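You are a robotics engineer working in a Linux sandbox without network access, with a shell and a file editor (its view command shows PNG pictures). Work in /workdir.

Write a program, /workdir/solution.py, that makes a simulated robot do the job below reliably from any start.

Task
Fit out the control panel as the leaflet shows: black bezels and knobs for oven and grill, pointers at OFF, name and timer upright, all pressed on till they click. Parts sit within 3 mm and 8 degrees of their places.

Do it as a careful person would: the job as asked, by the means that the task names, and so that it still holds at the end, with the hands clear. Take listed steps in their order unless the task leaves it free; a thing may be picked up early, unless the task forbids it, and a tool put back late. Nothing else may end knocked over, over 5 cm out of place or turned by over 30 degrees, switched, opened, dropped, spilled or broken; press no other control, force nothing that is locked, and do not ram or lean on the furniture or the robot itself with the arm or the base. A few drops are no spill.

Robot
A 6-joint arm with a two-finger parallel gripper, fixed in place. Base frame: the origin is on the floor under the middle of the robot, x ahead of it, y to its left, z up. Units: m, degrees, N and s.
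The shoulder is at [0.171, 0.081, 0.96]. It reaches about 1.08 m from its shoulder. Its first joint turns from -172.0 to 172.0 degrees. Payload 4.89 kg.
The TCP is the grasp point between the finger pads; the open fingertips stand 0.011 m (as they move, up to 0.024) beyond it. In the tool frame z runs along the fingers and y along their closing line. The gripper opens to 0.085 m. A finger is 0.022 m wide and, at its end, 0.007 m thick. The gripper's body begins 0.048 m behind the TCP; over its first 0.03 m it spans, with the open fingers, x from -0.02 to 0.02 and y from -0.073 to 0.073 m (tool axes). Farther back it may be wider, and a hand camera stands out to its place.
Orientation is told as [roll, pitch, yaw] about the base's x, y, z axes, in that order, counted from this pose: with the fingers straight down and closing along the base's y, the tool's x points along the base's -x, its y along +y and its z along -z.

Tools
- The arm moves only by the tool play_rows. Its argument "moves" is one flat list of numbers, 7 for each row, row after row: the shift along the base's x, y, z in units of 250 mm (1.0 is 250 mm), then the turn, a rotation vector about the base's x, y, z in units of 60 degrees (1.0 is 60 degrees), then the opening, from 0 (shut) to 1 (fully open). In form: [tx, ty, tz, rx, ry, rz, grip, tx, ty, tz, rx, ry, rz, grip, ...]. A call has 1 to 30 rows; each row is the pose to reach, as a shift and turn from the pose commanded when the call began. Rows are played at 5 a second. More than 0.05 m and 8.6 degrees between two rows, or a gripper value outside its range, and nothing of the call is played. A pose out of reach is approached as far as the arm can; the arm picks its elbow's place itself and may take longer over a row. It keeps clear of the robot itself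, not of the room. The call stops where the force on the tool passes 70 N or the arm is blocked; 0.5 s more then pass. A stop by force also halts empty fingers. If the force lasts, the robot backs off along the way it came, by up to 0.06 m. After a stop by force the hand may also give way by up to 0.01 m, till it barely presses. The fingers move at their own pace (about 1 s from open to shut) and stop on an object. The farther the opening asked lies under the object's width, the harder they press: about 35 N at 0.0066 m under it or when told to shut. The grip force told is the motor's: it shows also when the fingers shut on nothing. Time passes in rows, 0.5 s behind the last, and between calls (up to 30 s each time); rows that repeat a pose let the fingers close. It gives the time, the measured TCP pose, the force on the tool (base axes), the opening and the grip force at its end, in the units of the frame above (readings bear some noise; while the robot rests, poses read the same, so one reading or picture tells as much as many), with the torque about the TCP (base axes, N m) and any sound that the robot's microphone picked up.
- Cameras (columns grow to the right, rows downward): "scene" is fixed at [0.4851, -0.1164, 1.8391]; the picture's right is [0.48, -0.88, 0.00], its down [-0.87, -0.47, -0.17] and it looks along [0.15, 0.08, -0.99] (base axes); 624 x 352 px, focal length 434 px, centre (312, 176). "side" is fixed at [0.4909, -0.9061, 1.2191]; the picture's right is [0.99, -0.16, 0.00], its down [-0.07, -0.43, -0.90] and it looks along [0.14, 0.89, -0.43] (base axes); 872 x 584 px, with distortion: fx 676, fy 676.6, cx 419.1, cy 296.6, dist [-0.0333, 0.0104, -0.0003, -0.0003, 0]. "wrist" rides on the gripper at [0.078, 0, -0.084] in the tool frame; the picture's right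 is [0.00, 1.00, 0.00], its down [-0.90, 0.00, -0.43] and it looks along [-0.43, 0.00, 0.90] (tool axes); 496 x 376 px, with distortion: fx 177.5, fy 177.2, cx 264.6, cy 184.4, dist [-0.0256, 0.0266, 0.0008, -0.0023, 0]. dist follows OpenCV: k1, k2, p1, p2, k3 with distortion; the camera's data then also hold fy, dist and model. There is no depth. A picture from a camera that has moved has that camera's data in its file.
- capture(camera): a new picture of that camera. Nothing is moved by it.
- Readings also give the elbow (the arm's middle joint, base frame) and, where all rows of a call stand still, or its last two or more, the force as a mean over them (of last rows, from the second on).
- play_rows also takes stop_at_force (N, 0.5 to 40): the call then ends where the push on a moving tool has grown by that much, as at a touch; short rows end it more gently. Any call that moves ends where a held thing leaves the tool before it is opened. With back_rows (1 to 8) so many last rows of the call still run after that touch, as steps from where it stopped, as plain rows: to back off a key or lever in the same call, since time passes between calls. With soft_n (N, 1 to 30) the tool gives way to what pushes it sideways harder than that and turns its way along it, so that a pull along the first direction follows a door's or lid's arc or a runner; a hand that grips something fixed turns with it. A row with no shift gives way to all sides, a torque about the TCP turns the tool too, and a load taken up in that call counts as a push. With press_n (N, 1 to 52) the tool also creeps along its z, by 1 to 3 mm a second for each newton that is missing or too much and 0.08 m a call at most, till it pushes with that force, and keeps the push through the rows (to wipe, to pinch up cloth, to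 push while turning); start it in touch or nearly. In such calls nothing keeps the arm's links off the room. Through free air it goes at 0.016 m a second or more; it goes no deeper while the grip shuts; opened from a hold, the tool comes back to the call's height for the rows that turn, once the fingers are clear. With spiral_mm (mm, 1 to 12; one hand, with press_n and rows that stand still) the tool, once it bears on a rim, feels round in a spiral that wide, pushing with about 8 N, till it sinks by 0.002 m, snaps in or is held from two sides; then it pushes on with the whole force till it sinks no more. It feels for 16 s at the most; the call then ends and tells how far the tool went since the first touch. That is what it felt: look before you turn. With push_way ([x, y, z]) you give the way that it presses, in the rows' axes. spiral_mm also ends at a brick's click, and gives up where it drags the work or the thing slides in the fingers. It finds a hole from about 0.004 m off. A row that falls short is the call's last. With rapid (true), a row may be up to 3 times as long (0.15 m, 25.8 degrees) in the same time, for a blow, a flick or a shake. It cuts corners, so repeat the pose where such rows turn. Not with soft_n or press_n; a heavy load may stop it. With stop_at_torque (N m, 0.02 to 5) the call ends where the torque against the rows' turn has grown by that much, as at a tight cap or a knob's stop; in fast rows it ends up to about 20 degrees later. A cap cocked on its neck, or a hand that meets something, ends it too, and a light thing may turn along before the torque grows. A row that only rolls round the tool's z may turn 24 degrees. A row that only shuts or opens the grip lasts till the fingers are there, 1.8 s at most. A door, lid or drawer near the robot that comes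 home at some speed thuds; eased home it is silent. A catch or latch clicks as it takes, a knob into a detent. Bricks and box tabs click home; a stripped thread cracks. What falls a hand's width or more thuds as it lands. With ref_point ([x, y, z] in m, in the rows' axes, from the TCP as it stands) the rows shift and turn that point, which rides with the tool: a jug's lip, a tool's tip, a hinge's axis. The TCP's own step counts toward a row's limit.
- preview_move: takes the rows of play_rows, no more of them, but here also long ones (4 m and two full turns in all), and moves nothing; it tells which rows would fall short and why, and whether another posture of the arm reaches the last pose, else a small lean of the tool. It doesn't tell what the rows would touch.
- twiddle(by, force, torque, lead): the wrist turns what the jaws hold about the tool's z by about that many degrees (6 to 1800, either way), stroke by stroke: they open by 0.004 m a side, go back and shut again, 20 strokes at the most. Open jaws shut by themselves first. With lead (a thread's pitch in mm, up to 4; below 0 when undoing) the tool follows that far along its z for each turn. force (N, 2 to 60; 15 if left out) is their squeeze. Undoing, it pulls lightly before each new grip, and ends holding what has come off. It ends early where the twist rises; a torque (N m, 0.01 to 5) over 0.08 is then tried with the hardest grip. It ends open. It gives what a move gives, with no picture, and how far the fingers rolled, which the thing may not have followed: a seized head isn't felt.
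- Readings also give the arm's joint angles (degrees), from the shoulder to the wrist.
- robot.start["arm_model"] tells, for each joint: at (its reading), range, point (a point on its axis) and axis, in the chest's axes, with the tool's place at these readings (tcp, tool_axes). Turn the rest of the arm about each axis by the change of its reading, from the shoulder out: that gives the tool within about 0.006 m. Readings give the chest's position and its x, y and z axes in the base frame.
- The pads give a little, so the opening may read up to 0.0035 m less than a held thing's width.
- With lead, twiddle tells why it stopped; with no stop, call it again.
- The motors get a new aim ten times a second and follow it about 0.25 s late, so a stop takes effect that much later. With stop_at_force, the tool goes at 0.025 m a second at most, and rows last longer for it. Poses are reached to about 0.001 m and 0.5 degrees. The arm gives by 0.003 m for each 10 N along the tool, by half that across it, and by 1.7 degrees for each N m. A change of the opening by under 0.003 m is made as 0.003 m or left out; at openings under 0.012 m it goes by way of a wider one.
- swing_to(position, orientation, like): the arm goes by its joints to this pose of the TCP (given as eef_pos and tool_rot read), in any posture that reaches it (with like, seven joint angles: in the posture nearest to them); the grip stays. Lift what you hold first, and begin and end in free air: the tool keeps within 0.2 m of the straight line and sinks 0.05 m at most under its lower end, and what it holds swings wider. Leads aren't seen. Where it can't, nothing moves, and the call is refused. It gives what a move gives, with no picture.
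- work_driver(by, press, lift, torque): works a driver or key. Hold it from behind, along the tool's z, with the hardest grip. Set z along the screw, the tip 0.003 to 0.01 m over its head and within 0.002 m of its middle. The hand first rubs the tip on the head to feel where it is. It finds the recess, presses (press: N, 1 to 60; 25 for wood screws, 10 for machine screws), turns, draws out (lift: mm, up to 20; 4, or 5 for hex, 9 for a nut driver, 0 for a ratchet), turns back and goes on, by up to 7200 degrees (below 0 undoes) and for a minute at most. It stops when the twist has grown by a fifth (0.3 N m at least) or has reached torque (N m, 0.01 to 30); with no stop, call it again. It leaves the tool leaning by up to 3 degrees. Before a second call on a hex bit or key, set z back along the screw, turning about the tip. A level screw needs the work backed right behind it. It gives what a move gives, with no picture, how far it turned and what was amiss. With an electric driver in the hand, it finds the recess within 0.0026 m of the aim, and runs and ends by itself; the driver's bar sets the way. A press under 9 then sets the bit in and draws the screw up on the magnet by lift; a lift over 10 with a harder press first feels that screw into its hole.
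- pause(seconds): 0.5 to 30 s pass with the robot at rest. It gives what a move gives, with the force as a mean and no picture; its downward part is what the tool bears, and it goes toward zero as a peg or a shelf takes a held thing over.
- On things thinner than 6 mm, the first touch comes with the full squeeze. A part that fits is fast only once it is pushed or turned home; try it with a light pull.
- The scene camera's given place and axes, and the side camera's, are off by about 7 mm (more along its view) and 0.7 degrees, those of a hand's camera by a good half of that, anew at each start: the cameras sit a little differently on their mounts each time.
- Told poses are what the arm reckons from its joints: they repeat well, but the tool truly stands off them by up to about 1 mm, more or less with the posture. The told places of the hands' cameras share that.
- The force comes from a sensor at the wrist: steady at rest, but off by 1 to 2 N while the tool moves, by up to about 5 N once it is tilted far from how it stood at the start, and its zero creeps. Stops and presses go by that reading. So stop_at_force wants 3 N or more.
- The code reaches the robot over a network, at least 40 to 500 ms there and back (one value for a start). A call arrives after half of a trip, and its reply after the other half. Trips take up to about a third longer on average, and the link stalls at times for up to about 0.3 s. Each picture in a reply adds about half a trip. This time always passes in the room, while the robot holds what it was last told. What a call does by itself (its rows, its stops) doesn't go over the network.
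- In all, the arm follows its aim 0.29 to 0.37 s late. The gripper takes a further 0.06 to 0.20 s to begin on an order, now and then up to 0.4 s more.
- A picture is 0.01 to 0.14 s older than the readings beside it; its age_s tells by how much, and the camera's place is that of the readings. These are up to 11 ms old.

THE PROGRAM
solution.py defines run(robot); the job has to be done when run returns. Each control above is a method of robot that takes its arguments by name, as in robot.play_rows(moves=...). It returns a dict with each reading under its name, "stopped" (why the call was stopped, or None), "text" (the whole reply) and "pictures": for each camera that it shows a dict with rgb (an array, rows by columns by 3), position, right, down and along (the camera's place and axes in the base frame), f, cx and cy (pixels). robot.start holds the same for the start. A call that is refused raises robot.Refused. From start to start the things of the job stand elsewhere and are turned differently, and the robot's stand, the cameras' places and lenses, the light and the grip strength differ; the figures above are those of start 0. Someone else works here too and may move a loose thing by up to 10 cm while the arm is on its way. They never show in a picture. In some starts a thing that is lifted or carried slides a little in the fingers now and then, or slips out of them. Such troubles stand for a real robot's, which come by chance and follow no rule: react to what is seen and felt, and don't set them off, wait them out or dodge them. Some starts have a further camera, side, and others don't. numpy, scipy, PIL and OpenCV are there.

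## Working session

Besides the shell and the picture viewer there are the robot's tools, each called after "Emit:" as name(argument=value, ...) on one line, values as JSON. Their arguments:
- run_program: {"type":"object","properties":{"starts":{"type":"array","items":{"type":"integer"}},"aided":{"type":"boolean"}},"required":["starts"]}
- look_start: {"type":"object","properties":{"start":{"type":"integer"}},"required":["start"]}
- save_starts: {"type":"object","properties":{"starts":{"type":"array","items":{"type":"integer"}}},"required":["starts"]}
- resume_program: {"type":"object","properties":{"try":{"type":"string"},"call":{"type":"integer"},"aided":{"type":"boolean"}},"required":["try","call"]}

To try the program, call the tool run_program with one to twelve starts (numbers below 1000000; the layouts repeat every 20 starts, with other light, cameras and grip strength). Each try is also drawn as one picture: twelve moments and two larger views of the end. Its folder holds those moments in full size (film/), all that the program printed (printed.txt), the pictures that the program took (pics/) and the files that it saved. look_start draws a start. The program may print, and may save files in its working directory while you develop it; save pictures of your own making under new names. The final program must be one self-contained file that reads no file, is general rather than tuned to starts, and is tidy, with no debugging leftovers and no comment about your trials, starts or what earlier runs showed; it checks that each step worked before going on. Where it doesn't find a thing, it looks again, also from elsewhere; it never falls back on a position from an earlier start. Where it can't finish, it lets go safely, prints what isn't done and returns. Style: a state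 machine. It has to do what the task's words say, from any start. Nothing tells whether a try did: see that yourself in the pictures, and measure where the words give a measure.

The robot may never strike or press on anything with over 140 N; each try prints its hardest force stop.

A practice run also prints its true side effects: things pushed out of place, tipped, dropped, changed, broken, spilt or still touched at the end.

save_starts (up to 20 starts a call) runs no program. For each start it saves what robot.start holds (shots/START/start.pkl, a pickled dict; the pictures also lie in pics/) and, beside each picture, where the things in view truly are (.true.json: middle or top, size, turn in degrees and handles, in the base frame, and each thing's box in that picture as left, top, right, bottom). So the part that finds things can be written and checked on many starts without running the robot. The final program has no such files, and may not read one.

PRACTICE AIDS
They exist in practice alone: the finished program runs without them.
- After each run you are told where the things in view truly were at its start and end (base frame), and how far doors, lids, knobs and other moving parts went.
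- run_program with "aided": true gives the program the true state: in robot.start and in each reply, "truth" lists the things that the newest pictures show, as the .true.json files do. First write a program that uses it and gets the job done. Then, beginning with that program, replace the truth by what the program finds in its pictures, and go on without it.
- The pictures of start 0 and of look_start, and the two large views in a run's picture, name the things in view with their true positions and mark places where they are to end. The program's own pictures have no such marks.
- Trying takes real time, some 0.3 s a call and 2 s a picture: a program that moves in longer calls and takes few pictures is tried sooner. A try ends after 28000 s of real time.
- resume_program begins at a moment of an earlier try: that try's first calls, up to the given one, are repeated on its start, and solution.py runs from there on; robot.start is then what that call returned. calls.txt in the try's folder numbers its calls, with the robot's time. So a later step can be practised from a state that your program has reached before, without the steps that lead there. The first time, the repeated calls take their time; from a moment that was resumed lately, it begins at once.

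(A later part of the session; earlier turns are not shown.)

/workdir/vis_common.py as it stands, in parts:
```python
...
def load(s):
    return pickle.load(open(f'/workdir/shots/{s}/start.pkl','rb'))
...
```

```bash
cd /workdir; cat src/40_shapes.py src/42_parts.py src/45_fixtures.py
```

```text
# ---------------------------------------------------------------- shapes

BRASS, BLACK, WHITE, RED, ORANGE, WOOD, FELT, ENAMEL, KNOWN = range(9)


def lathed(*profile, x=0.0, y=0.0, sides=24):
    """Corner points of a turned piece, from (radius, height) pairs in mm."""
    angles = (np.arange(sides) + 0.5) * 2 * math.pi / sides
    return np.array([(x + r * math.cos(a), y + r * math.sin(a), z) for r, z in profile for a in angles]) * MM


def block(length, width, bottom, top, x=0.0, y=0.0):
    """Corner points of a box given in mm."""
    return np.array([(x + a * length / 2, y + b * width / 2, z)
                     for a in (-1, 1) for b in (-1, 1) for z in (bottom, top)]) * MM


class Solid:
    """A convex piece of one material."""

    def __init__(self, points, material=KNOWN):
        hull = ConvexHull(points)
        self.points, self.material = points, material
        self.planes = np.unique(hull.equations.round(7), axis=0).astype(np.float32)
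        self.edges = []
        for face, neighbours in enumerate(hull.neighbors):
            for corner, other in enumerate(neighbours):
                normals = hull.equations[[face, other], :3]
                if face < other and normals[0] @ normals[1] < 0.9999:
                    self.edges.append((*points[np.delete(hull.simplices[face], corner)], *normals))

    def span(self, origins, rays):
        """How far along each ray it enters and leaves the piece."""
        outside = np.float32(origins) @ self.planes[:, :3].T + self.planes[:, 3]
        rate = np.float32(rays) @ self.planes[:, :3].T
        reach = -outside / np.where(np.abs(rate) < 1e-9, 1e-9, rate)
        return np.where(rate <= -1e-9, reach, -np.inf).max(-1), np.where(rate > -1e-9, reach, np.inf).min(-1)


def sphere_points(count):
    height = 1 - (2 * np.arange(count) + 1) / count
    around, radius = np.arange(count) * math.pi * (3 - math.sqrt(5)), np.sqrt(1 - height ** 2)
    return np.column_stack([radius * np.cos(around), radius * np.sin(around), height])


def frame_along(direction):
    """A rotation whose z axis is this direction."""
    z = unit(direction)
    x = unit(np.cross(z, (0, 1, 0) if abs(z[1]) < 0.8 else (1, 0, 0)))
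    return np.column_stack([x, np.cross(z, x), z])


def evenly(weights, count):
    """Indices that sample a list evenly by its weights."""
    return np.searchsorted(np.cumsum(weights), (np.arange(count) + 0.5) / count * weights.sum())


class Shape:
    """Convex pieces less an optional hole, with the edges and faces that show from each direction."""

    DIRECTIONS = sphere_points(400)
    EDGE_SAMPLES, FACE_SAMPLES = 128, 96
    loose = False

    def __init__(self, *solids, hole=None):
        self.solids, self.hole = solids, hole
        self.corners = np.vstack([solid.points for solid in solids])
        self.middle = (self.corners.min(0) + self.corners.max(0)) / 2
        self.radius = float(np.linalg.norm(self.corners - self.middle, axis=1).max())

    def cast(self, origins, rays, solids=None):
        """Distance along each ray to the shape (inf for a miss) and the material met."""
        distance, material = np.full(rays.shape[:-1], np.inf, np.float32), np.full(rays.shape[:-1], KNOWN, np.uint8)
        into, out_of = self.hole.span(origins, rays) if self.hole else (np.inf, -np.inf)
        for solid in solids or self.solids:
            enter, leave = solid.span(origins, rays)
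            enter = np.maximum(enter, 0)
            enter = np.where((into <= enter) & (enter < out_of), out_of, enter)
            nearer = (enter < leave) & (enter < distance)
            distance[nearer], material[nearer] = enter[nearer], solid.material
        return distance, material

    @cached_property
    def edge_points(self):
        """Points along all edges: place, tangent, the normals of the two faces, and the length they stand for."""
        samples = []
        for solid in self.solids + ((self.hole,) if self.hole else ()):
            for start, end, first, second in solid.edges:
                length = np.linalg.norm(end - start)
                count = math.ceil(length / (0.06 * self.radius))
                samples += [(start + (end - start) * (i + 0.5) / count, (end - start) / length, first, second,
                             length / count) for i in range(count)]
        return [np.array(column) for column in zip(*samples)]

    def aspect(self, direction):
        """Samples of the edges and the faces that show from a direction, with their length and area."""
        standoff = 0.12 + 2 * self.radius
        eye = self.middle + standoff * direction
        points, tangents, first, second, lengths = self.edge_points
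        rays = unit(eye - points)
        crease = (first * second).sum(1) < 0.8
        outline = (first * rays).sum(1) * (second * rays).sum(1) < 0
        weights = lengths * np.linalg.norm(np.cross(tangents, rays), axis=1) * (crease | outline)
        some = weights > 0
        weights[some] *= np.isinf(self.cast(points[some] + 0.4 * MM * rays[some], rays[some])[0])
        picks = evenly(weights, self.EDGE_SAMPLES)
        facing = pose_of(eye, frame_along(-direction))
        local = apply(inverse(facing), self.corners)
        low, high = (local[:, :2] / local[:, 2:]).min(0), (local[:, :2] / local[:, 2:]).max(0)
        spread = np.column_stack([(np.arange(377) + 0.5) / 377, np.arange(377) * 233 / 377 % 1])
        rays = np.column_stack([low + spread * (high - low), np.ones(377)]) @ facing[:3, :3].T
        distance, material = self.cast(eye, rays)
        hits = np.flatnonzero(np.isfinite(distance))
        area = np.prod(high - low) * standoff ** 2 * len(hits) / 377
        hits = hits[np.argsort(material[hits], kind="stable")][evenly(np.ones(len(hits)), self.FACE_SAMPLES)]
        return (points[picks], tangents[picks], weights.sum(),
                eye + rays[hits] * distance[hits, None], material[hits], area)

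    @cached_property
    def aspects(self):
        return [np.array(column, np.float32) for column in zip(*map(self.aspect, self.DIRECTIONS))]

    def seen_from(self, poses, eyes):
        """Index into `aspects` for each pose and eye."""
        return ((apply(inverse(poses), eyes) - self.middle) @ self.DIRECTIONS.T).argmax(-1)


# ---------------------------------------------------------------- the parts
# A part's frame is that of the panel once it is fitted: z out of the panel, y toward OFF and the top of its print.

class Kind(Shape):
    """One kind of part.

    `ups` are the directions in its frame that may point up as it lies about.  `twins` are the turns that leave
    it as good as it was, or None where any turn about its z does."""

    loose = True

    def __init__(self, name, *solids, hole=None, ups, twins=(np.eye(3),)):
        super().__init__(*solids, hole=hole)
        self.name, self.ups, self.twins = name, np.array(ups, float), twins

    @cached_property
    def lying(self):
        """Poses, one for each way of lying on the plane z = 0 with the middle over the origin."""
        poses = []
        for up in self.ups:
            for yaw in range(0, 1 if self.twins is None and abs(up[2]) == 1 else 360, 24):
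                rotation = turn(UP, yaw) @ frame_along(up).T
                offset = -rotation @ self.middle
                poses.append(pose_of((*offset[:2], -(self.corners @ rotation[2]).min()), rotation))
        return np.array(poses)


HALF_TURN = (np.eye(3), turn(UP, 180))
FACE_UP, FACE_DOWN, ON_END, ON_SIDE = (0, 0, 1), (0, 0, -1), (1, 0, 0), (0, 1, 0)
LEANING = [(0, 0.6, 1), (0.6, 0, 1), (0, -0.6, 1), (-0.6, 0, 1)]


def lamp_kind(name, colour):
    return Kind(name, Solid(lathed((8, 0), (8, 4)), BRASS),
                Solid(lathed((7, 4), (7, 10), (5.2, 11.5), (2, 12.5)), colour),
                Solid(lathed((2.8, -10), (4, -8), (4, 0)), BLACK), ups=[FACE_UP, ON_SIDE], twins=None)


def bezel_kind(name, colour):
    return Kind(name, Solid(lathed((27, 0), (27, 7), (25, 9), sides=36), colour),
                hole=Solid(lathed((11, -0.05), (11, 9.05))), ups=[FACE_UP, (0, 0.4, 1), ON_SIDE], twins=None)


def knob_kind(name, colour, stripe):
    bar = [(side * (x - inset), y - math.copysign(inset, y), z) for z, inset in ((14, 0), (28, 0.7))
           for x, y in ((6.5, -17), (6.5, 9), (2.6, 21.2)) for side in (-1, 1)]
    return Kind(name, Solid(lathed((19.5, 0), (19.5, 3.5)), colour),
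                Solid(lathed((18, 3.5), (18, 12), (16.5, 14)), colour), Solid(np.array(bar) * MM, colour),
                Solid(block(3, 19, 27.9, 28.1, y=9.5), stripe),
                ups=[FACE_UP, *LEANING, FACE_DOWN, (1, 0, -1), (-1, 0, -1)])


BUTTON = Kind("button", Solid(lathed((11, 0), (11, 4)), BRASS), Solid(lathed((10, 4), (10, 11.5), (6, 13)), WHITE),
              Solid(lathed((4, -10), (5, -8), (5, 0)), BLACK), ups=[FACE_UP, FACE_DOWN, ON_SIDE], twins=None)
TIMER = Kind("timer", Solid(block(56, 30, 0, 22), BLACK), ups=[FACE_UP, *LEANING[:2], ON_SIDE, ON_END])
NAME = Kind("name plate", Solid(block(80, 20, 0, 8), BRASS),
            *[Solid(lathed((2.5, -10), (2.5, 0), x=x, sides=12), BRASS) for x in (-30, 30)],
            ups=[FACE_UP, LEANING[0], FACE_DOWN, ON_SIDE])
FRAME = Kind("timer frame", Solid(block(69, 43, 0, 11), BRASS), hole=Solid(block(57, 31, -0.05, 11.05)),
             ups=[FACE_UP, LEANING[0], ON_SIDE], twins=HALF_TURN)
RED_LAMP, ORANGE_LAMP = lamp_kind("red lamp", RED), lamp_kind("orange lamp", ORANGE)
BLACK_BEZEL, BRASS_BEZEL = bezel_kind("black bezel", BLACK), bezel_kind("brass bezel", BRASS)
BLACK_KNOB, BRASS_KNOB = knob_kind("black knob", BLACK, WHITE), knob_kind("brass knob", BRASS, BLACK)
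KINDS = [BUTTON, TIMER, RED_LAMP, ORANGE_LAMP, NAME, BLACK_BEZEL, BRASS_BEZEL, FRAME, BLACK_KNOB, BRASS_KNOB]


# ---------------------------------------------------------------- fixtures

TRAY_SIZE, FELT_SIZE = (0.416, 0.156), (0.410, 0.150)
RACK_ROW, RACK_HEIGHT = 39 * MM, 12 * MM


def tray_shape(rack_x, rack_length, rack_width, holes):
    return Shape(Solid(block(*np.divide(TRAY_SIZE, MM), -12, -0.2), WOOD),
                 Solid(block(*np.divide(FELT_SIZE, MM), -0.2, 0), FELT),
                 Solid(block(rack_length, rack_width, 0, RACK_HEIGHT / MM, rack_x, RACK_ROW / MM), WOOD),
                 *[Solid(lathed((r, 11), (r, 12.1), x=x, y=RACK_ROW / MM, sides=8), BLACK) for x, r in holes])


TABLE = Shape(Solid(block(800, 1600, -20, 0, x=400), WOOD))
LEFT_TRAY = tray_shape(84, 208, 24, [(0, 6.5), (84, 5.5), (168, 5.5)])
RIGHT_TRAY = tray_shape(168, 74, 17, [(138, 4), (198, 4)])
PANEL = Shape(Solid(block(*np.divide(PANEL_SIZE, MM), -8, 0), ENAMEL), Solid(block(586, 128, -38, -8), WOOD),
              *[Solid(lathed((r, 0), (r, top), x=x, y=SPINDLE_ROW / MM, sides=12))
                for x in SPINDLES / MM for r, top in ((10.5, 8), (4.2, 22))],
              *[Solid(lathed((r, -1), (r, top), x=x, y=y, sides=12), colour) for x, y, r, top, colour in (
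                  (190, 50, 13, 0.1, ORANGE), (260, 50, 13, 0.1, RED), (190, 50, 7, 0.2, BLACK), (260, 50, 7, 0.2, BLACK),
                  (105, -37, 6.5, 0.1, WHITE), (-150, 50, 4, 0.1, BLACK), (-90, 50, 4, 0.1, BLACK))],
              Solid(block(60, 34, -1, 0.1, 105, 27)),
              *[Solid(block(2 * a + 2, 2 * b + 2, -1, 0.1, x, y)) for x, y, a, b in np.vstack([PRINT, LONG_PRINT]) / MM])


def render(things, eye, rays):
    """Distance along each ray of a grid to the nearest of some (shape, pose), and the material met."""
    distance, material = np.full(rays.shape[:2], 99, np.float32), np.full(rays.shape[:2], KNOWN, np.uint8)
    basis = np.linalg.inv(np.column_stack([rays[0, 1] - rays[0, 0], rays[1, 0] - rays[0, 0], rays[0, 0]]))
    for shape, pose in things:
        for solid in shape.solids:
            corners = (apply(pose, solid.points) - eye) @ basis.T
            pixels = corners[:, :2] / np.maximum(corners[:, 2:], 1e-3)
            low, high = np.clip([pixels.min(0), pixels.max(0) + 2], 0, distance.shape[::-1]).astype(int)
            if corners[:, 2].max() > 0 and (low < high).all():
                window = np.s_[low[1]:high[1], low[0]:high[0]]
                reach, met = shape.cast(apply(inverse(pose), eye), rays[window] @ pose[:3, :3], [solid])
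                nearer = reach < distance[window]
                distance[window][nearer] = reach[nearer]
                material[window][nearer] = KNOWN if shape.loose else met[nearer]
    return distance, material


def greenness(r, g, b):
    return np.minimum(g - r + 0.03, g - b - 0.01) / 0.03


def felt_colour(views, trays):
    """The colour in which the felt shows, which tells the brightness and cast of the hand's camera."""
    samples = [view.sample(plane_grid(pose, 0.2, 0.07, 0.005)) for view in views for _, pose in trays]
    colours = np.vstack([colours[seen] for colours, seen in samples]).astype(np.float32)
    return np.median(colours[greenness(*colours.T / (colours.sum(1) + 1)) > 0.5], axis=0)


def find_trays(views, panel):
    """The two trays as (shape, pose), or as many of them as show."""
    trays = []
    for shape, side in ((LEFT_TRAY, -1), (RIGHT_TRAY, 1)):
        grid = plane_grid(flat_pose(*apply(panel, (side * 0.25, -0.22, 0))[:2], TRAY_TOP, 0), 0.24, 0.36, 4 * MM)
        yaws = yaw_of(panel) + np.arange(-30, 31, 1.5)
        pose, score = find_rectangle(colour_evidence(views, grid, greenness), grid, FELT_SIZE, yaws, 0.025)
        if score > 0.35:
            grid = plane_grid(pose_of(pose[:3, 3]), 0.2, 0.24, MM)
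            yaws = yaw_of(pose) + np.arange(-1.5, 1.6, 0.25)
            pose, _ = find_rectangle(colour_evidence(views, grid, greenness), grid, FELT_SIZE, yaws, 7 * MM)
            trays.append((shape, pose))
    return trays
```

```bash
cd /workdir; cut -c1-220 src/47_colours.py; cat src/50_closeup.py src/55_search.py
```

```text
# ---------------------------------------------------------------- colours

# Each material as Gaussians (share, mean, spread) over the tones() of its colours.
SWATCHES = [
    (BRASS, 0.16, (0.36, -0.46, -0.54), (0.143, 0.210, 0.20)),
    (BRASS, 0.10, (0.50, -0.37, -0.26), (0.079, 0.155, 0.23)),
    (BRASS, 0.25, (0.41, -0.15, -0.09), (0.058, 0.083, 0.21)),
    (BRASS, 0.29, (0.34, -0.11, 0.38), (0.051, 0.056, 0.23)),
    (BRASS, 0.13, (0.17, -0.04, 0.70), (0.069, 0.099, 0.19)),
    (BRASS, 0.07, (0.11, 0.28, 0.79), (0.043, 0.063, 0.18)),
    (BLACK, 0.12, (0.06, 0.02, -1.37), (0.069, 0.096, 0.34)),
    (BLACK, 0.17, (0.22, 0.19, -0.98), (0.096, 0.082, 0.58)),
    (BLACK, 0.51, (0.19, 0.31, -0.59), (0.041, 0.048, 0.37)),
    (BLACK, 0.20, (0.38, -0.05, -0.49), (0.067, 0.179, 0.33)),
    (WHITE, 0.05, (0.27, 0.19, -0.01), (0.059, 0.053, 0.18)),
    (WHITE, 0.95, (0.16, 0.29, 0.68), (0.042, 0.041, 0.16)),
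    (RED, 0.68, (1.59, 1.34, -1.07), (0.173, 0.276, 0.24)),
    (RED, 0.32, (1.03, 1.10, -0.34), (0.172, 0.155, 0.26)),
    (ORANGE, 0.09, (0.81, -0.81, -0.55), (0.065, 0.224, 0.21)),
    (ORANGE, 0.43, (0.68, -0.78, 0.03), (0.049, 0.423, 0.22)),
    (ORANGE, 0.48, (0.53, -0.11, 0.28), (0.087, 0.241, 0.15)),
    (WOOD, 0.05, (0.52, -0.09, -0.70), (0.112, 0.166, 0.27)),
    (WOOD, 0.20, (0.42, 0.17, -0.07), (0.051, 0.056, 0.22)),
    (WOOD, 0.75, (0.40, 0.12, 0.22), (0.048, 0.057, 0.17)),
    (FELT, 0.05, (0.11, 0.05, -0.23), (0.080, 0.055, 0.33)),
    (FELT, 0.95, (-0.01, 0.01, -0.03), (0.033, 0.037, 0.18)),
    (ENAMEL, 0.80, (0.02, 0.27, -0.17), (0.045, 0.036, 0.17)),
    (ENAMEL, 0.20, (0.10, 0.31, 0.05), (0.048, 0.033, 0.30)),
]
GLARE = (0.1, 0.3, 0.9)
TONE_LOW, TONE_STEP, TONE_CELLS = np.array([-0.4, -2.0, -2.4]), np.array([0.025, 0.03, 0.1]), (88, 128, 38)


def tones(colours, felt):
    """Redness, pallor and lightness of colours, relative to the colour of the trays' felt."""
    red, green, blue = np.moveaxis(np.log((colours + 8) / np.float32(felt + 8)), -1, 0)
    return np.stack([red - green, red + blue - 2 * green, green], -1)


@cache
def likelihoods():
    """How likely each cell of tones is for each material."""
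    cells = TONE_LOW + TONE_STEP * (np.indices(TONE_CELLS).reshape(3, -1).T + 0.5)
    table = np.zeros((len(cells), KNOWN), np.float32)
    for material, share, mean, spread in SWATCHES:
        table[:, material] += share * np.exp(-0.5 * (((cells - mean) / spread) ** 2).sum(1)) / np.prod(spread) / 15.75
    return table


def part_evidence(colours, ground, felt):
    """From -1 to 1 for each material of the parts: whether the pixels show it rather than the ground expected."""
    tone = tones(colours, felt)
    glaring_wood = (ground == WOOD) & (colours[..., 0] > 250) & (colours[..., 2] < 180) & (tone[..., 2] < 0.62)
    tone[colours.min(-1) > 235] = GLARE
    cell = np.clip((tone - TONE_LOW) / TONE_STEP, 0, np.subtract(TONE_CELLS, 1)).astype(np.int32)
    likely = likelihoods()[np.ravel_multi_index(np.moveaxis(cell, -1, 0), TONE_CELLS)]
    usual = np.take_along_axis(likely, np.minimum(ground, ENAMEL)[..., None], -1)
    usual += 0.1 * likely[..., WOOD:].sum(-1, keepdims=True)
    odds = np.log((likely[..., :WOOD] + 0.02) / (usual + 0.1 * likely[..., :WOOD].max(-1, keepdims=True) + 0.02))
    return np.clip(odds / 2, -1, 1) * ((ground != KNOWN) & ~glaring_wood)[..., None]


# ---------------------------------------------------------------- fitting a shape to several pictures

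def best_views(views, centre, count):
    """The views that see a spot from near by and from different sides."""
    quality, directions = [], []
    for view in views:
        ray = view.camera[:3, 3] - centre
        clear = view.sample(plane_grid(pose_of(centre), 0.02, 0.02, 0.01))[1].mean()
        quality.append(clear ** 2 * max(unit(ray)[2] - 0.3, 0) / (ray @ ray))
        directions.append(unit(ray))
    quality, directions, chosen = np.array(quality), np.array(directions), []
    floor = 0.12 * quality.max()
    while len(chosen) < count and quality.max() > floor:
        best = quality.argmax()
        chosen.append(views[best])
        quality *= np.minimum(np.linalg.norm(directions - directions[best], axis=1) / 0.4, 1)
    return chosen


class Closeup:
    """Square pinhole pictures of one spot, cut from several views, and what known things hide in them."""

    def __init__(self, views, centre, radius, things, felt, scale=0.8 * MM):
        self.scale, self.felt = scale, felt
        self.eyes = np.array([view.camera[:3, 3] for view in views])
        self.axes = np.array([frame_along(centre - eye).T for eye in self.eyes])
        layers, matrices = [], []
        for view, eye, facing in zip(views, self.eyes, np.swapaxes(self.axes, 1, 2)):
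            grid = plane_grid(pose_of(centre, facing), radius, radius, scale)
            self.size, distance = len(grid), np.linalg.norm(centre - eye)
            lens = np.array([[distance / scale, 0, self.size // 2], [0, distance / scale, self.size // 2], [0, 0, 1]])
            matrices.append(lens @ inverse(pose_of(eye, facing))[:3])
            colours, seen = view.sample(grid)
            depth, material = render(things, eye, grid - eye)
            seen[[0, -1]] = seen[:, [0, -1]] = False
            layers.append((colours.astype(np.float32), depth * distance * seen, material))
        self.matrices = np.array(matrices)
        self.colours, self.depth, self.ground = (np.concatenate(layer) for layer in zip(*layers))
        self.shades, self.first_rows = np.sqrt(self.colours), np.arange(len(views)) * self.size

    def locate(self, matrices, points):
        """Pixels in the stacked pictures of points given per view, their flat indices, and which are in sight."""
        image = points @ np.swapaxes(matrices[..., :3], -1, -2) + matrices[..., None, :, 3]
        pixels = np.clip(image[..., :2] / image[..., 2:], 0, self.size - 1)
        pixels[..., 1] += self.first_rows[:, None]
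        index = (pixels[..., 1] + 0.5).astype(np.int32) * self.size + (pixels[..., 0] + 0.5).astype(np.int32)
        return pixels, index, image[..., 2] < self.depth.take(index) + 3 * MM

    @cached_property
    def evidence(self):
        return cv2.GaussianBlur(part_evidence(self.colours, self.ground, self.felt), (0, 0), 0.7)

    @cached_property
    def grain(self):
        """Direction (as a doubled angle) and clearness of the edges that no known thing accounts for."""
        dx, dy = (cv2.Sobel(self.shades, -1, *order, scale=1 / 8) for order in ((1, 0), (0, 1)))
        grain = np.stack([(dy * dy - dx * dx).sum(-1), -2 * (dx * dy).sum(-1)], -1)
        grain /= (dx * dx + dy * dy).sum(-1, keepdims=True) + 0.25
        known = cv2.morphologyEx(self.ground, cv2.MORPH_GRADIENT, np.ones((3, 3), np.uint8)) > 0
        grain[known] *= 0.3
        return cv2.GaussianBlur(grain, (0, 0), 0.8)

    def match(self, kind, poses, stride=1):
        """For each pose: how well the colours and the edges agree (-1 to 1), and their sum in square metres."""
        aspect = kind.seen_from(poses, self.eyes)
        matrices = self.matrices @ poses[:, None]
        edges, tangents, faces, materials = (kind.aspects[i][aspect, stride // 2::stride] for i in (0, 1, 3, 4))
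        lengths, areas = kind.aspects[2][aspect], kind.aspects[5][aspect]
        _, index, faces_seen = self.locate(matrices, faces)
        colour = (self.evidence.take(index * WOOD + materials.astype(np.int32)) * faces_seen).mean(-1)
        _, index, edges_seen = self.locate(matrices, edges)
        x, y = np.moveaxis(tangents @ np.swapaxes(self.axes[:, :2] @ poses[:, None, :3, :3], -1, -2), -1, 0)
        grain = self.grain.reshape(-1, 2)[index]
        edge = ((grain[..., 0] * (x * x - y * y) + grain[..., 1] * 2 * x * y) / (x * x + y * y + 0.02) * edges_seen).mean(-1)
        return (colour.sum(-1) / np.maximum(faces_seen.mean(-1).sum(-1), 0.2),
                edge.sum(-1) / np.maximum(edges_seen.mean(-1).sum(-1), 0.2),
                (colour * areas + 2.5 * MM * (edge - 0.1 * edges_seen.mean(-1)) * lengths).mean(-1))

    def scan(self, kind, places):
        """For each way of lying, the pose at the place where its colours fit best, and how well they do."""
        centre = places.mean(0)
        poses = shifted(kind.lying, centre)
        aspect = kind.seen_from(poses, self.eyes)
        faces, materials, areas = kind.aspects[3][aspect, ::2], kind.aspects[4][aspect, ::2], kind.aspects[5][aspect]
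        index = self.locate(self.matrices @ poses[:, None], faces)[1] * WOOD + materials.astype(np.int32)
        moves = self.locate(self.matrices, np.vstack([centre, places]))[1] * WOOD
        scores = np.array([(self.evidence.take(index + move[:, None], mode="clip").mean(-1) * areas).mean(-1)
                           for move in (moves[:, 1:] - moves[:, :1]).T])
        return shifted(kind.lying, places[scores.argmax(0)]), scores.max(0)

    def climb(self, kind, poses, rounds=5):
        """Improve each of some rough poses by a random search."""
        random = np.random.default_rng(0)
        for spread in 0.72 ** np.arange(rounds):
            steps = random.normal(size=(len(poses), 56, 6)) * spread * np.repeat([3.5 * MM, 0.25], 3)
            steps[:, 0] = 0
            trials = np.concatenate([nudged(pose, kind.middle, some) for pose, some in zip(poses, steps)])
            best = np.argsort(-self.match(kind, trials, 3)[2].reshape(len(poses), -1))[:, :5]
            poses = [nudged(pose, kind.middle, np.average(some[picks], 0, (5, 3, 2, 1, 1)))
                     for pose, some, picks in zip(poses, steps, best)]
        return poses

    def find_edges(self, shape, pose, reach):
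        """For each edge sample: pixels from it to the likeliest edge in the picture, a weight, and the
        pixels it moves per shift and turn of the shape."""
        aspect = shape.seen_from(pose, self.eyes)
        points, tangents, lengths = (column[aspect] for column in shape.aspects[:3])
        points, tangents = points @ pose[:3, :3].T + pose[:3, 3], tangents @ pose[:3, :3].T
        pixels, _, in_sight = self.locate(self.matrices, points)
        moved = np.stack([self.locate(self.matrices, points + 1e-4 * axis)[0] - pixels for axis in np.eye(3)], -1) / 1e-4
        along = unit((moved @ tangents[..., None])[..., 0])
        normal = np.stack([along[..., 1], -along[..., 0]], -1)
        per_shift = (normal[..., None, :] @ moved)[..., 0, :]
        steps = np.arange(-2 * reach - 2, 2 * reach + 2.1, 0.5)
        across = (pixels[..., None, :] + steps[:, None] * normal[..., None, :]).reshape(-1, len(steps), 2)
        profile = cv2.remap(self.shades, across.astype(np.float32), None, cv2.INTER_LINEAR)
        slope = np.linalg.norm(profile[:, 2:] - profile[:, :-2], axis=-1)
        before, peak, after = slope[:, :-2], slope[:, 1:-1], slope[:, 2:]
        offsets = steps[2:-2] + 0.25 * (after - before) / np.maximum(2 * peak - before - after, 1e-6)
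        merit = (peak >= before) * (peak > after) * peak / (peak + 0.6) * np.exp(-0.5 * (offsets / reach) ** 2)
        best = merit.argmax(1)[:, None]
        offsets, peak, merit = (np.take_along_axis(a, best, 1).reshape(in_sight.shape) for a in (offsets, peak, merit))
        weights = merit * peak / (peak + 0.6) * in_sight * lengths[:, None] / (self.scale * shape.EDGE_SAMPLES)
        arms = points - apply(pose, shape.middle)
        return offsets.ravel(), weights.ravel(), np.concatenate([per_shift, np.cross(arms, per_shift)], -1).reshape(-1, 6)

    def align(self, shape, pose, reaches=(3, 2, 2, 1.5, 1.5, 1, 1, 1), freedom=np.eye(6)):
        """Move a shape till its edges lie on those in the pictures, along the rows of `freedom` (shift, turn)."""
        damping = np.diag([1.0] * 3 + [shape.radius ** 2] * 3) * 0.3 / self.scale ** 2
        for reach in reaches:
            offsets, weights, rates = self.find_edges(shape, pose, reach)
            rates = rates @ freedom.T
            step = np.zeros(len(freedom))
            for spread in (2 * reach, reach, reach / 2):
                robust = rates.T * (weights / (1 + ((offsets - rates @ step) / spread) ** 2))
                step = np.linalg.solve(robust @ rates + freedom @ damping @ freedom.T, robust @ offsets)
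            pose = nudged(pose, shape.middle, step @ freedom)
        return pose


def nudged(pose, pivot, steps):
    """A pose shifted and turned about its point `pivot` by one or many six-vectors in the base frame."""
    rotation = Rotation.from_rotvec(steps[..., 3:]).as_matrix() @ pose[:3, :3]
    return pose_of(apply(pose, pivot) + steps[..., :3] - rotation @ pivot, rotation)


# ---------------------------------------------------------------- finding the parts

@dataclass(eq=False)
class Part:
    kind: Kind
    pose: np.ndarray
    colour: float = 0.0
    edges: float = 0.0
    score: float = 0.0

    @property
    def middle(self):
        return apply(self.pose, self.kind.middle)

    @property
    def convincing(self):
        return self.colour > 0.15 and self.edges > 0.25 and self.colour + self.edges > 0.55


def fitted(closeup, kind, poses, **options):
    """The best of the parts that these poses settle into."""
    poses = np.array([closeup.align(kind, pose, **options) for pose in poses])
    return max((Part(kind, *values) for values in zip(poses, *closeup.match(kind, poses))), key=lambda part: part.score)


def ground_heights(things, grid):
    """Heights of the things under the points of a level grid."""
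    eye = grid.mean((0, 1)) + 10 * UP
    return np.maximum(eye[2] - 10 * render(things, eye, grid - eye)[0], TABLE_TOP)


def identify(closeup, spot, kinds, things):
    """The part that best accounts for what shows at a spot."""
    rough = []
    for kind in kinds:
        step = max(3 * MM, kind.radius / 6)
        grid = plane_grid(pose_of(spot), kind.radius * 0.8 + 6 * MM, kind.radius * 0.8 + 6 * MM, step)
        grid[..., 2] = cv2.blur(ground_heights(things, grid), (3, 3))
        places = grid[np.linalg.norm((grid - spot)[..., :2], axis=-1) < kind.radius * 0.8 + 7 * MM]
        poses, scores = closeup.scan(kind, places)
        seeds = []
        for pose in poses[np.argsort(-closeup.match(kind, poses)[2])]:
            if len(seeds) < 8 and all(differ(kind, pose, seed) > 0.6 * kind.radius for seed in seeds):
                seeds.append(pose)
        rough.append((scores.max(), kind, seeds))
    enough = 0.45 * max(score for score, _, _ in rough)
    parts = [fitted(closeup, kind, closeup.climb(kind, seeds)) for score, kind, seeds in rough if score > max(enough, 0)]
    return max((part for part in parts if part.convincing), key=lambda part: part.score, default=None)


def differ(kind, a, b):
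    """About how far the points of a part lie apart between two poses, leaving aside turns that don't matter."""
    apart = np.linalg.norm(apply(a, kind.middle) - apply(b, kind.middle))
    if kind.twins is None:
        return apart + np.linalg.norm(a[:3, 2] - b[:3, 2]) * kind.radius
    return apart + min(np.linalg.norm(a[:3, :3] @ twin - b[:3, :3]) for twin in kind.twins) * kind.radius / math.sqrt(2)


def unexplained(views, grid, things, felt):
    """Evidence for each material of the parts at the points of a grid, from the views that look down on them."""
    total, count = np.zeros(grid.shape[:2] + (WOOD,), np.float32), np.full(grid.shape[:2] + (1,), 1e-6, np.float32)
    for view in views:
        rays = grid - view.camera[:3, 3]
        colours, seen = view.sample(grid)
        weights = np.maximum(-unit(rays)[..., 2] - 0.6, 0) ** 3 * seen
        some = weights > 0
        if some.any():
            ground = render(things, view.camera[:3, 3], rays)[1]
            total[some] += part_evidence(np.float32(colours[some]), ground[some], felt).clip(0) * weights[some, None]
            count[..., 0] += weights
    return total / count


def find_parts(views, grid, things, felt, kinds):
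    """The parts of these kinds that show over a grid, beside the known things."""
    step = np.linalg.norm(grid[0, 1] - grid[0, 0])
    evidence = np.max([unexplained(views, grid + rise * UP, things, felt) for rise in (0.012, 0.028)], 0)
    evidence = cv2.GaussianBlur(evidence, (0, 0), 2.5 * MM / step) - cv2.GaussianBlur(evidence, (0, 0), 20 * MM / step)
    evidence[..., [RED, ORANGE]] *= 1.5
    parts, misses = [], 0
    while evidence.max() > 0.15 and misses < 25:
        cell = np.unravel_index(evidence.argmax(), evidence.shape)[:2]
        spot, here = grid[cell].copy(), evidence[cell].copy()
        known = things + [(part.kind, part.pose) for part in parts]
        spot[2] = ground_heights(things, plane_grid(pose_of(spot), MM, MM, MM)).max() + 0.01
        candidates = [kind for kind in kinds if max(here[solid.material] for solid in kind.solids) > 0.4 * here.max()]
        near = best_views(views, spot, 6)
        part = None
        if candidates and len(near) >= 3:
            part = identify(Closeup(near, spot, 0.085, known, felt), spot, candidates, things)
        evidence[np.linalg.norm((grid - spot)[..., :2], axis=-1) < 10 * MM] = 0
        if part is None:
            misses += len(near) >= 3
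            continue
        parts.append(part)
        covered = np.uint8(ground_heights([(part.kind, part.pose)], grid) > TABLE_TOP)
        evidence[cv2.dilate(covered, np.ones((2 * round(6 * MM / step) + 1,) * 2, np.uint8)) > 0] = 0
    return parts
```

```bash
cd /workdir; cat dev.py t8.py t9.py all8.sh gmm.py dev_survey.py
```

```text
import glob, pickle, json, sys, time
import numpy as np, cv2
_src=''.join(open(f).read() for f in sorted(glob.glob('/workdir/src/[0-9]*.py')))
open('/workdir/v/_all.py','w').write(_src)
exec(compile(_src,'/workdir/v/_all.py','exec'))
def truth(s): return json.load(open(f'/workdir/shots/{s%20}/pics/000_scene.true.json'))['things']
def survey(s):
    d=glob.glob(f'/workdir/runs/00[78]_start{20+s}')[0]
    panel,out=pickle.load(open(d+'/out.pkl','rb'))
    mount=np.eye(4)
    views=[View(p,t,o,mount) for tag,p,t,o in out]
    for v,o in zip(views,out): v.tag=o[0]
    return panel,views,mount
def save(name,rgb): cv2.imwrite(f'/workdir/v/{name}.png',np.ascontiguousarray(rgb[...,::-1]))
def calibrated(s):
    panel,views,mount=survey(s)
    p,m=pickle.load(open('/workdir/v/cal.pkl','rb'))[s]
    mount[:]=m
    return p,views,mount
def mosaic(views,panel,z,step=0.0006,u=(-0.52,0.56),v=(-0.36,0.1),power=8):
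    c=panel@pose_of(((u[0]+u[1])/2,(v[0]+v[1])/2,z-PANEL_TOP))
    g=plane_grid(c,(u[1]-u[0])/2,(v[1]-v[0])/2,step)
    best=np.zeros(g.shape[:2]); img=np.zeros(g.shape,np.uint8)
    for vw in views:
        col,seen=vw.sample(g)
        w=(-unit(g-vw.camera[:3,3])[...,2])*seen
        m=w>best; img[m]=col[m]; best[m]=w[m]
    return img[::-1]
def draw(cu,items,zoom=3):
    im=cv2.resize(np.clip(cu.colours,0,255).astype(np.uint8),None,fx=zoom,fy=zoom,interpolation=cv2.INTER_CUBIC)
    for shape,pose in items:
        a=shape.seen_from(pose,cu.eyes); pts=shape.aspects[0][a]@pose[:3,:3].T+pose[:3,3]
        px,_,ok=cu.locate(cu.matrices,pts)
        for p in px[ok]:
            x,y=np.round((p+0.5)*zoom-0.5).astype(int); im[max(y,0):y+1+(zoom>2),max(x,0):x+1+(zoom>2)]=(0,255,255)
    return np.hstack(np.split(im,len(cu.eyes)))
def stack(rows):
    w=max(r.shape[1] for r in rows)
    return np.vstack([np.pad(r,((0,0),(0,w-r.shape[1]),(0,0))) for r in rows])
def fixtures(s,p):
    tr=pickle.load(open('/workdir/v/trays.pkl','rb'))[s]
    return [(TABLE,pose_of((min(tr[0][0,3],tr[1][0,3])-0.115,p[1,3],TABLE_TOP))),(PANEL,p),(LEFT_TRAY,tr[0]),(RIGHT_TRAY,tr[1])]
COUNT={k:1 for k in KINDS}; COUNT.update({BLACK_BEZEL:2,BLACK_KNOB:2,BRASS_BEZEL:5,BRASS_KNOB:5})
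BYNAME={k.name:k for k in KINDS}
def load_parts(s): return [Part(BYNAME[n],*r) for n,*r in pickle.load(open(f'/workdir/v/parts{s}.pkl','rb'))]
def gallery(items,nv=3,zoom=3,radius=None,cols=3,name='a'):
    cells=[]; cache={}
    for s,q in items:
        if s not in cache:
            p,views,m=calibrated(s); cache={s:(p,views[1:],fixtures(s,p))}
        p,views,fx=cache[s]
        cu=Closeup(best_views(views,q.middle,nv),q.middle,radius or q.kind.radius*1.5,fx,None)
        im=draw(cu,[(q.kind,q.pose)],zoom).copy(); im=np.pad(im,((0,0),(0,cu.size*zoom*nv-im.shape[1]+4),(0,0)))
        cv2.putText(im,f'{s} {q.kind.name} c{q.colour:.2f} e{q.edges:.2f} t{angle_between(q.pose[:3,2],UP):.0f} z{(q.middle[2]-.74)*1000:.1f}',(2,12),0,0.42,(255,255,255)); cells.append(im)
    while len(cells)%cols: cells.append(0*cells[0])
    save(name,np.vstack([np.hstack(cells[i:i+cols]) for i in range(0,len(cells),cols)]))
from dev import *
for s in map(int,sys.argv[1:]):
    p,views,m=calibrated(s); fx=fixtures(s,p); views=views[1:]; felt=felt_colour(views,fx[2:]); t=time.time()
    grid=plane_grid(p@pose_of((0.02,-0.13,-0.038)),0.56,0.21,0.002)
    parts=find_parts(views,grid,fx,felt,KINDS)
    pickle.dump([(q.kind.name,q.pose,q.colour,q.edges,q.score) for q in parts],open(f'v/parts{s}.pkl','wb'))
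    bad={k.name:sum(q.kind is k for q in parts)-COUNT[k] for k in KINDS if sum(q.kind is k for q in parts)!=COUNT[k]}
    print(s,round(time.time()-t),bad,'mincol',min((round(float(q.colour),2),q.kind.name) for q in parts),'minedge',min((round(float(q.edges),2),q.kind.name) for q in parts),flush=True)
from dev import *
def load_parts(s): return [Part(BYNAME[n],*r) for n,*r in pickle.load(open(f'/workdir/v/parts{s}.pkl','rb'))]
if __name__=='__main__':
  for s in range(20):
    parts=load_parts(s); out=[]
    for t in truth(s)[1:]:
        k=BYNAME[t['name'].replace('pointer ','').replace(' module','')]
        c=[q for q in parts if q.kind is k]
        if not c: out.append((k.name,'missing')); continue
        q=min(c,key=lambda q:np.linalg.norm(q.middle-t['centre']))
        d=np.linalg.norm(q.middle-t['centre'])*1000; tilt=angle_between(q.pose[:3,2],UP)
        dy=(yaw_of(q.pose)-t['yaw']+180)%360-180 if 'knob' in k.name else 0
        if k is TIMER: tilt=min(tilt,180-tilt)
        if d>3 or abs(tilt-t['tilt'])>4 or abs(dy)>5: out.append((k.name,round(d,1),round(tilt),t['tilt'],round(dy)))
    print(s,out)
export OMP_NUM_THREADS=1 OPENBLAS_NUM_THREADS=1
(python3 t8.py 0 1 2 3 4 5 6 7 8 9 > v/o1.txt & python3 t8.py 10 11 12 13 14 15 16 17 18 19 > v/o2.txt; wait); cat v/o1.txt v/o2.txt; python3 t9.py | grep -v '\[\]' | sed 's/np.float64//g'
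import numpy as np
def feats(c,ref):
    l=np.log((c+8)/(ref+8)); a=l[...,0]-l[...,1]
    return np.stack([a,l[...,2]-l[...,1]+a,l[...,1]],-1)
def em(X,k,floor=(0.025,0.025,0.08),seed=0):
    best=None
    for sd in range(4):
        r=np.random.default_rng(sd); Y=X[r.choice(len(X),min(len(X),12000),replace=False)]
        mu=Y[r.choice(len(Y),k)]; s=np.tile(Y.std(0),(k,1)); w=np.ones(k)/k
        for _ in range(80):
            p=w*np.exp(-0.5*(((Y[:,None]-mu)/s)**2).sum(-1))/s.prod(1)/15.75; t=p.sum(1,keepdims=True)+0.004; q=p/t
            n=q.sum(0); w=n/n.sum(); mu=q.T@Y/n[:,None]; s=np.sqrt(np.maximum(q.T@Y**2/n[:,None]-mu**2,0)+np.square(floor))
        ll=np.log(t).mean()
        if best is None or ll>best[0]: best=(ll,w,mu,s)
    return best[1:]
NAMES='BRASS BLACK WHITE RED ORANGE WOOD FELT ENAMEL'.split()
def table(F,L,ks=(6,4,2,2,3,3,2,2)):
    out=''
    for m,k in enumerate(ks):
        w,mu,s=em(F[L==m],k)
        for i in np.argsort(mu[:,2]):
            out+=f"    ({NAMES[m]}, {w[i]:.2f}, ({mu[i,0]:.2f}, {mu[i,1]:.2f}, {mu[i,2]:.2f}), ({s[i,0]:.3f}, {s[i,1]:.3f}, {s[i,2]:.2f})),\n"
    return out
import pickle
def run(robot):
    arm=Arm(robot); mount=np.eye(4); out=[]
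    def shot(tag):
        pic=robot.capture(camera='wrist')['pictures']['wrist']; out.append((tag,pic,arm.tool.copy(),arm.opening)); return View(pic,arm.tool.copy(),arm.opening,mount)
    arm.move(pose_of((0.6,-0.05,1.05),TOOL_DOWN))
    v=[shot('high'),View(robot.start['pictures']['scene'])]
    panel=find_panel(v); print(np.round(panel[:2,3],3),yaw_of(panel))
    def row(tag,us,v,z,yaw):
        for u in us:
            p=apply(panel,[u,v,0]); p[2]=z
            t=leaning_pose(p,CAMERA_IN_TOOL,yaw+yaw_of(panel)+90)
            if not arm.move(t): print('stopped',tag,u,arm.stopped)
            shot(tag)
    row('C',np.linspace(-0.31,0.21,5),-0.03,0.94,-90)
    row('A',np.linspace(0.45,-0.48,10),-0.27,0.94,-90)
    row('B',np.linspace(-0.40,0.53,10),-0.14,0.94,90)
    row('D',np.linspace(0.31,-0.21,5),-0.01,0.98,90)
    pickle.dump((panel,out),open('out.pkl','wb'))
```

```bash
cd /workdir; cat t11.py; python3 -c "
import json
d=json.load(open('shots/4/pics/000_scene.true.json'))
print(d.keys())
for t in d['things'][:3]: print(t)
"
```

```text
from dev import *
FLAT=np.eye(6)[[0,1,5]]
acc={}
def add(key,g,views,c):
    for v in views:
        if -unit(c-v.camera[:3,3])[2]<0.85: continue
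        col,seen=v.sample(g)
        if seen.all(): a=acc.setdefault(key,[0,0]); a[0]=a[0]+col/col.mean(); a[1]+=1
for s in range(20):
    p,views,m=calibrated(s); fx=fixtures(s,p); views=views[1:]
    for q in load_parts(s):
        z=None
        if q.kind is TIMER and s in (3,4,5,6,9,10,11,13,14): z=TRAY_TOP; tops=(21,22,23)
        if q.kind is NAME and s in (6,9,11,14,17): z=TRAY_TOP+.012; tops=(7,8,9)
        if q.kind is FRAME and s!=6: z=TRAY_TOP; tops=(9,10,11,12)
        if z is None: continue
        yaw=yaw_of(q.pose)%180-(180 if q.kind is not FRAME else 0)
        if q.kind is FRAME: yaw=(yaw+90)%180-90
        pose=flat_pose(*q.middle[:2],z,yaw)
        cu=Closeup(best_views(views,q.middle,6),q.middle,0.06,fx,None)
        pose=cu.align(q.kind,pose,freedom=FLAT)
        for t in tops: add((q.kind.name,t),plane_grid(pose@pose_of((0,0,t*MM)),0.045,0.025,0.0002),views,q.middle)
rows=[]
for n in ('timer','name plate','timer frame'):
    r=[]
    for k in sorted(acc):
        if k[0]==n:
            im=np.clip(acc[k][0]/acc[k][1]*100,0,255).astype(np.uint8)[::-1].copy()
            for mm in range(-40,41,5): im[:5,225+mm*5]=255
            for mm in range(-20,21,5): im[125+mm*5,:5]=255
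            r.append(im)
    rows.append(np.hstack(r))
save('a',stack(rows)); pickle.dump(acc,open('v/faces.pkl','wb'))
dict_keys(['time_s', 'things'])
{'name': 'blue control panel', 'centre': [0.824, -0.034, 0.77], 'size': [0.598, 0.14, 0.06], 'yaw': -89.0, 'tilt': 0, 'foot_top_z': [0.74, 0.8], 'box': [181, 83, 421, 161]}
{'name': 'brass bezel', 'centre': [0.573, 0.367, 0.755], 'size': [0.054, 0.054, 0.009], 'yaw': -81.0, 'tilt': 25, 'foot_top_z': [0.738, 0.772], 'box': [135, 223, 154, 245]}
{'name': 'brass bezel', 'centre': [0.566, 0.235, 0.756], 'size': [0.054, 0.054, 0.009], 'yaw': -99.0, 'tilt': 0, 'foot_top_z': [0.752, 0.761], 'box': [187, 221, 210, 243]}
```

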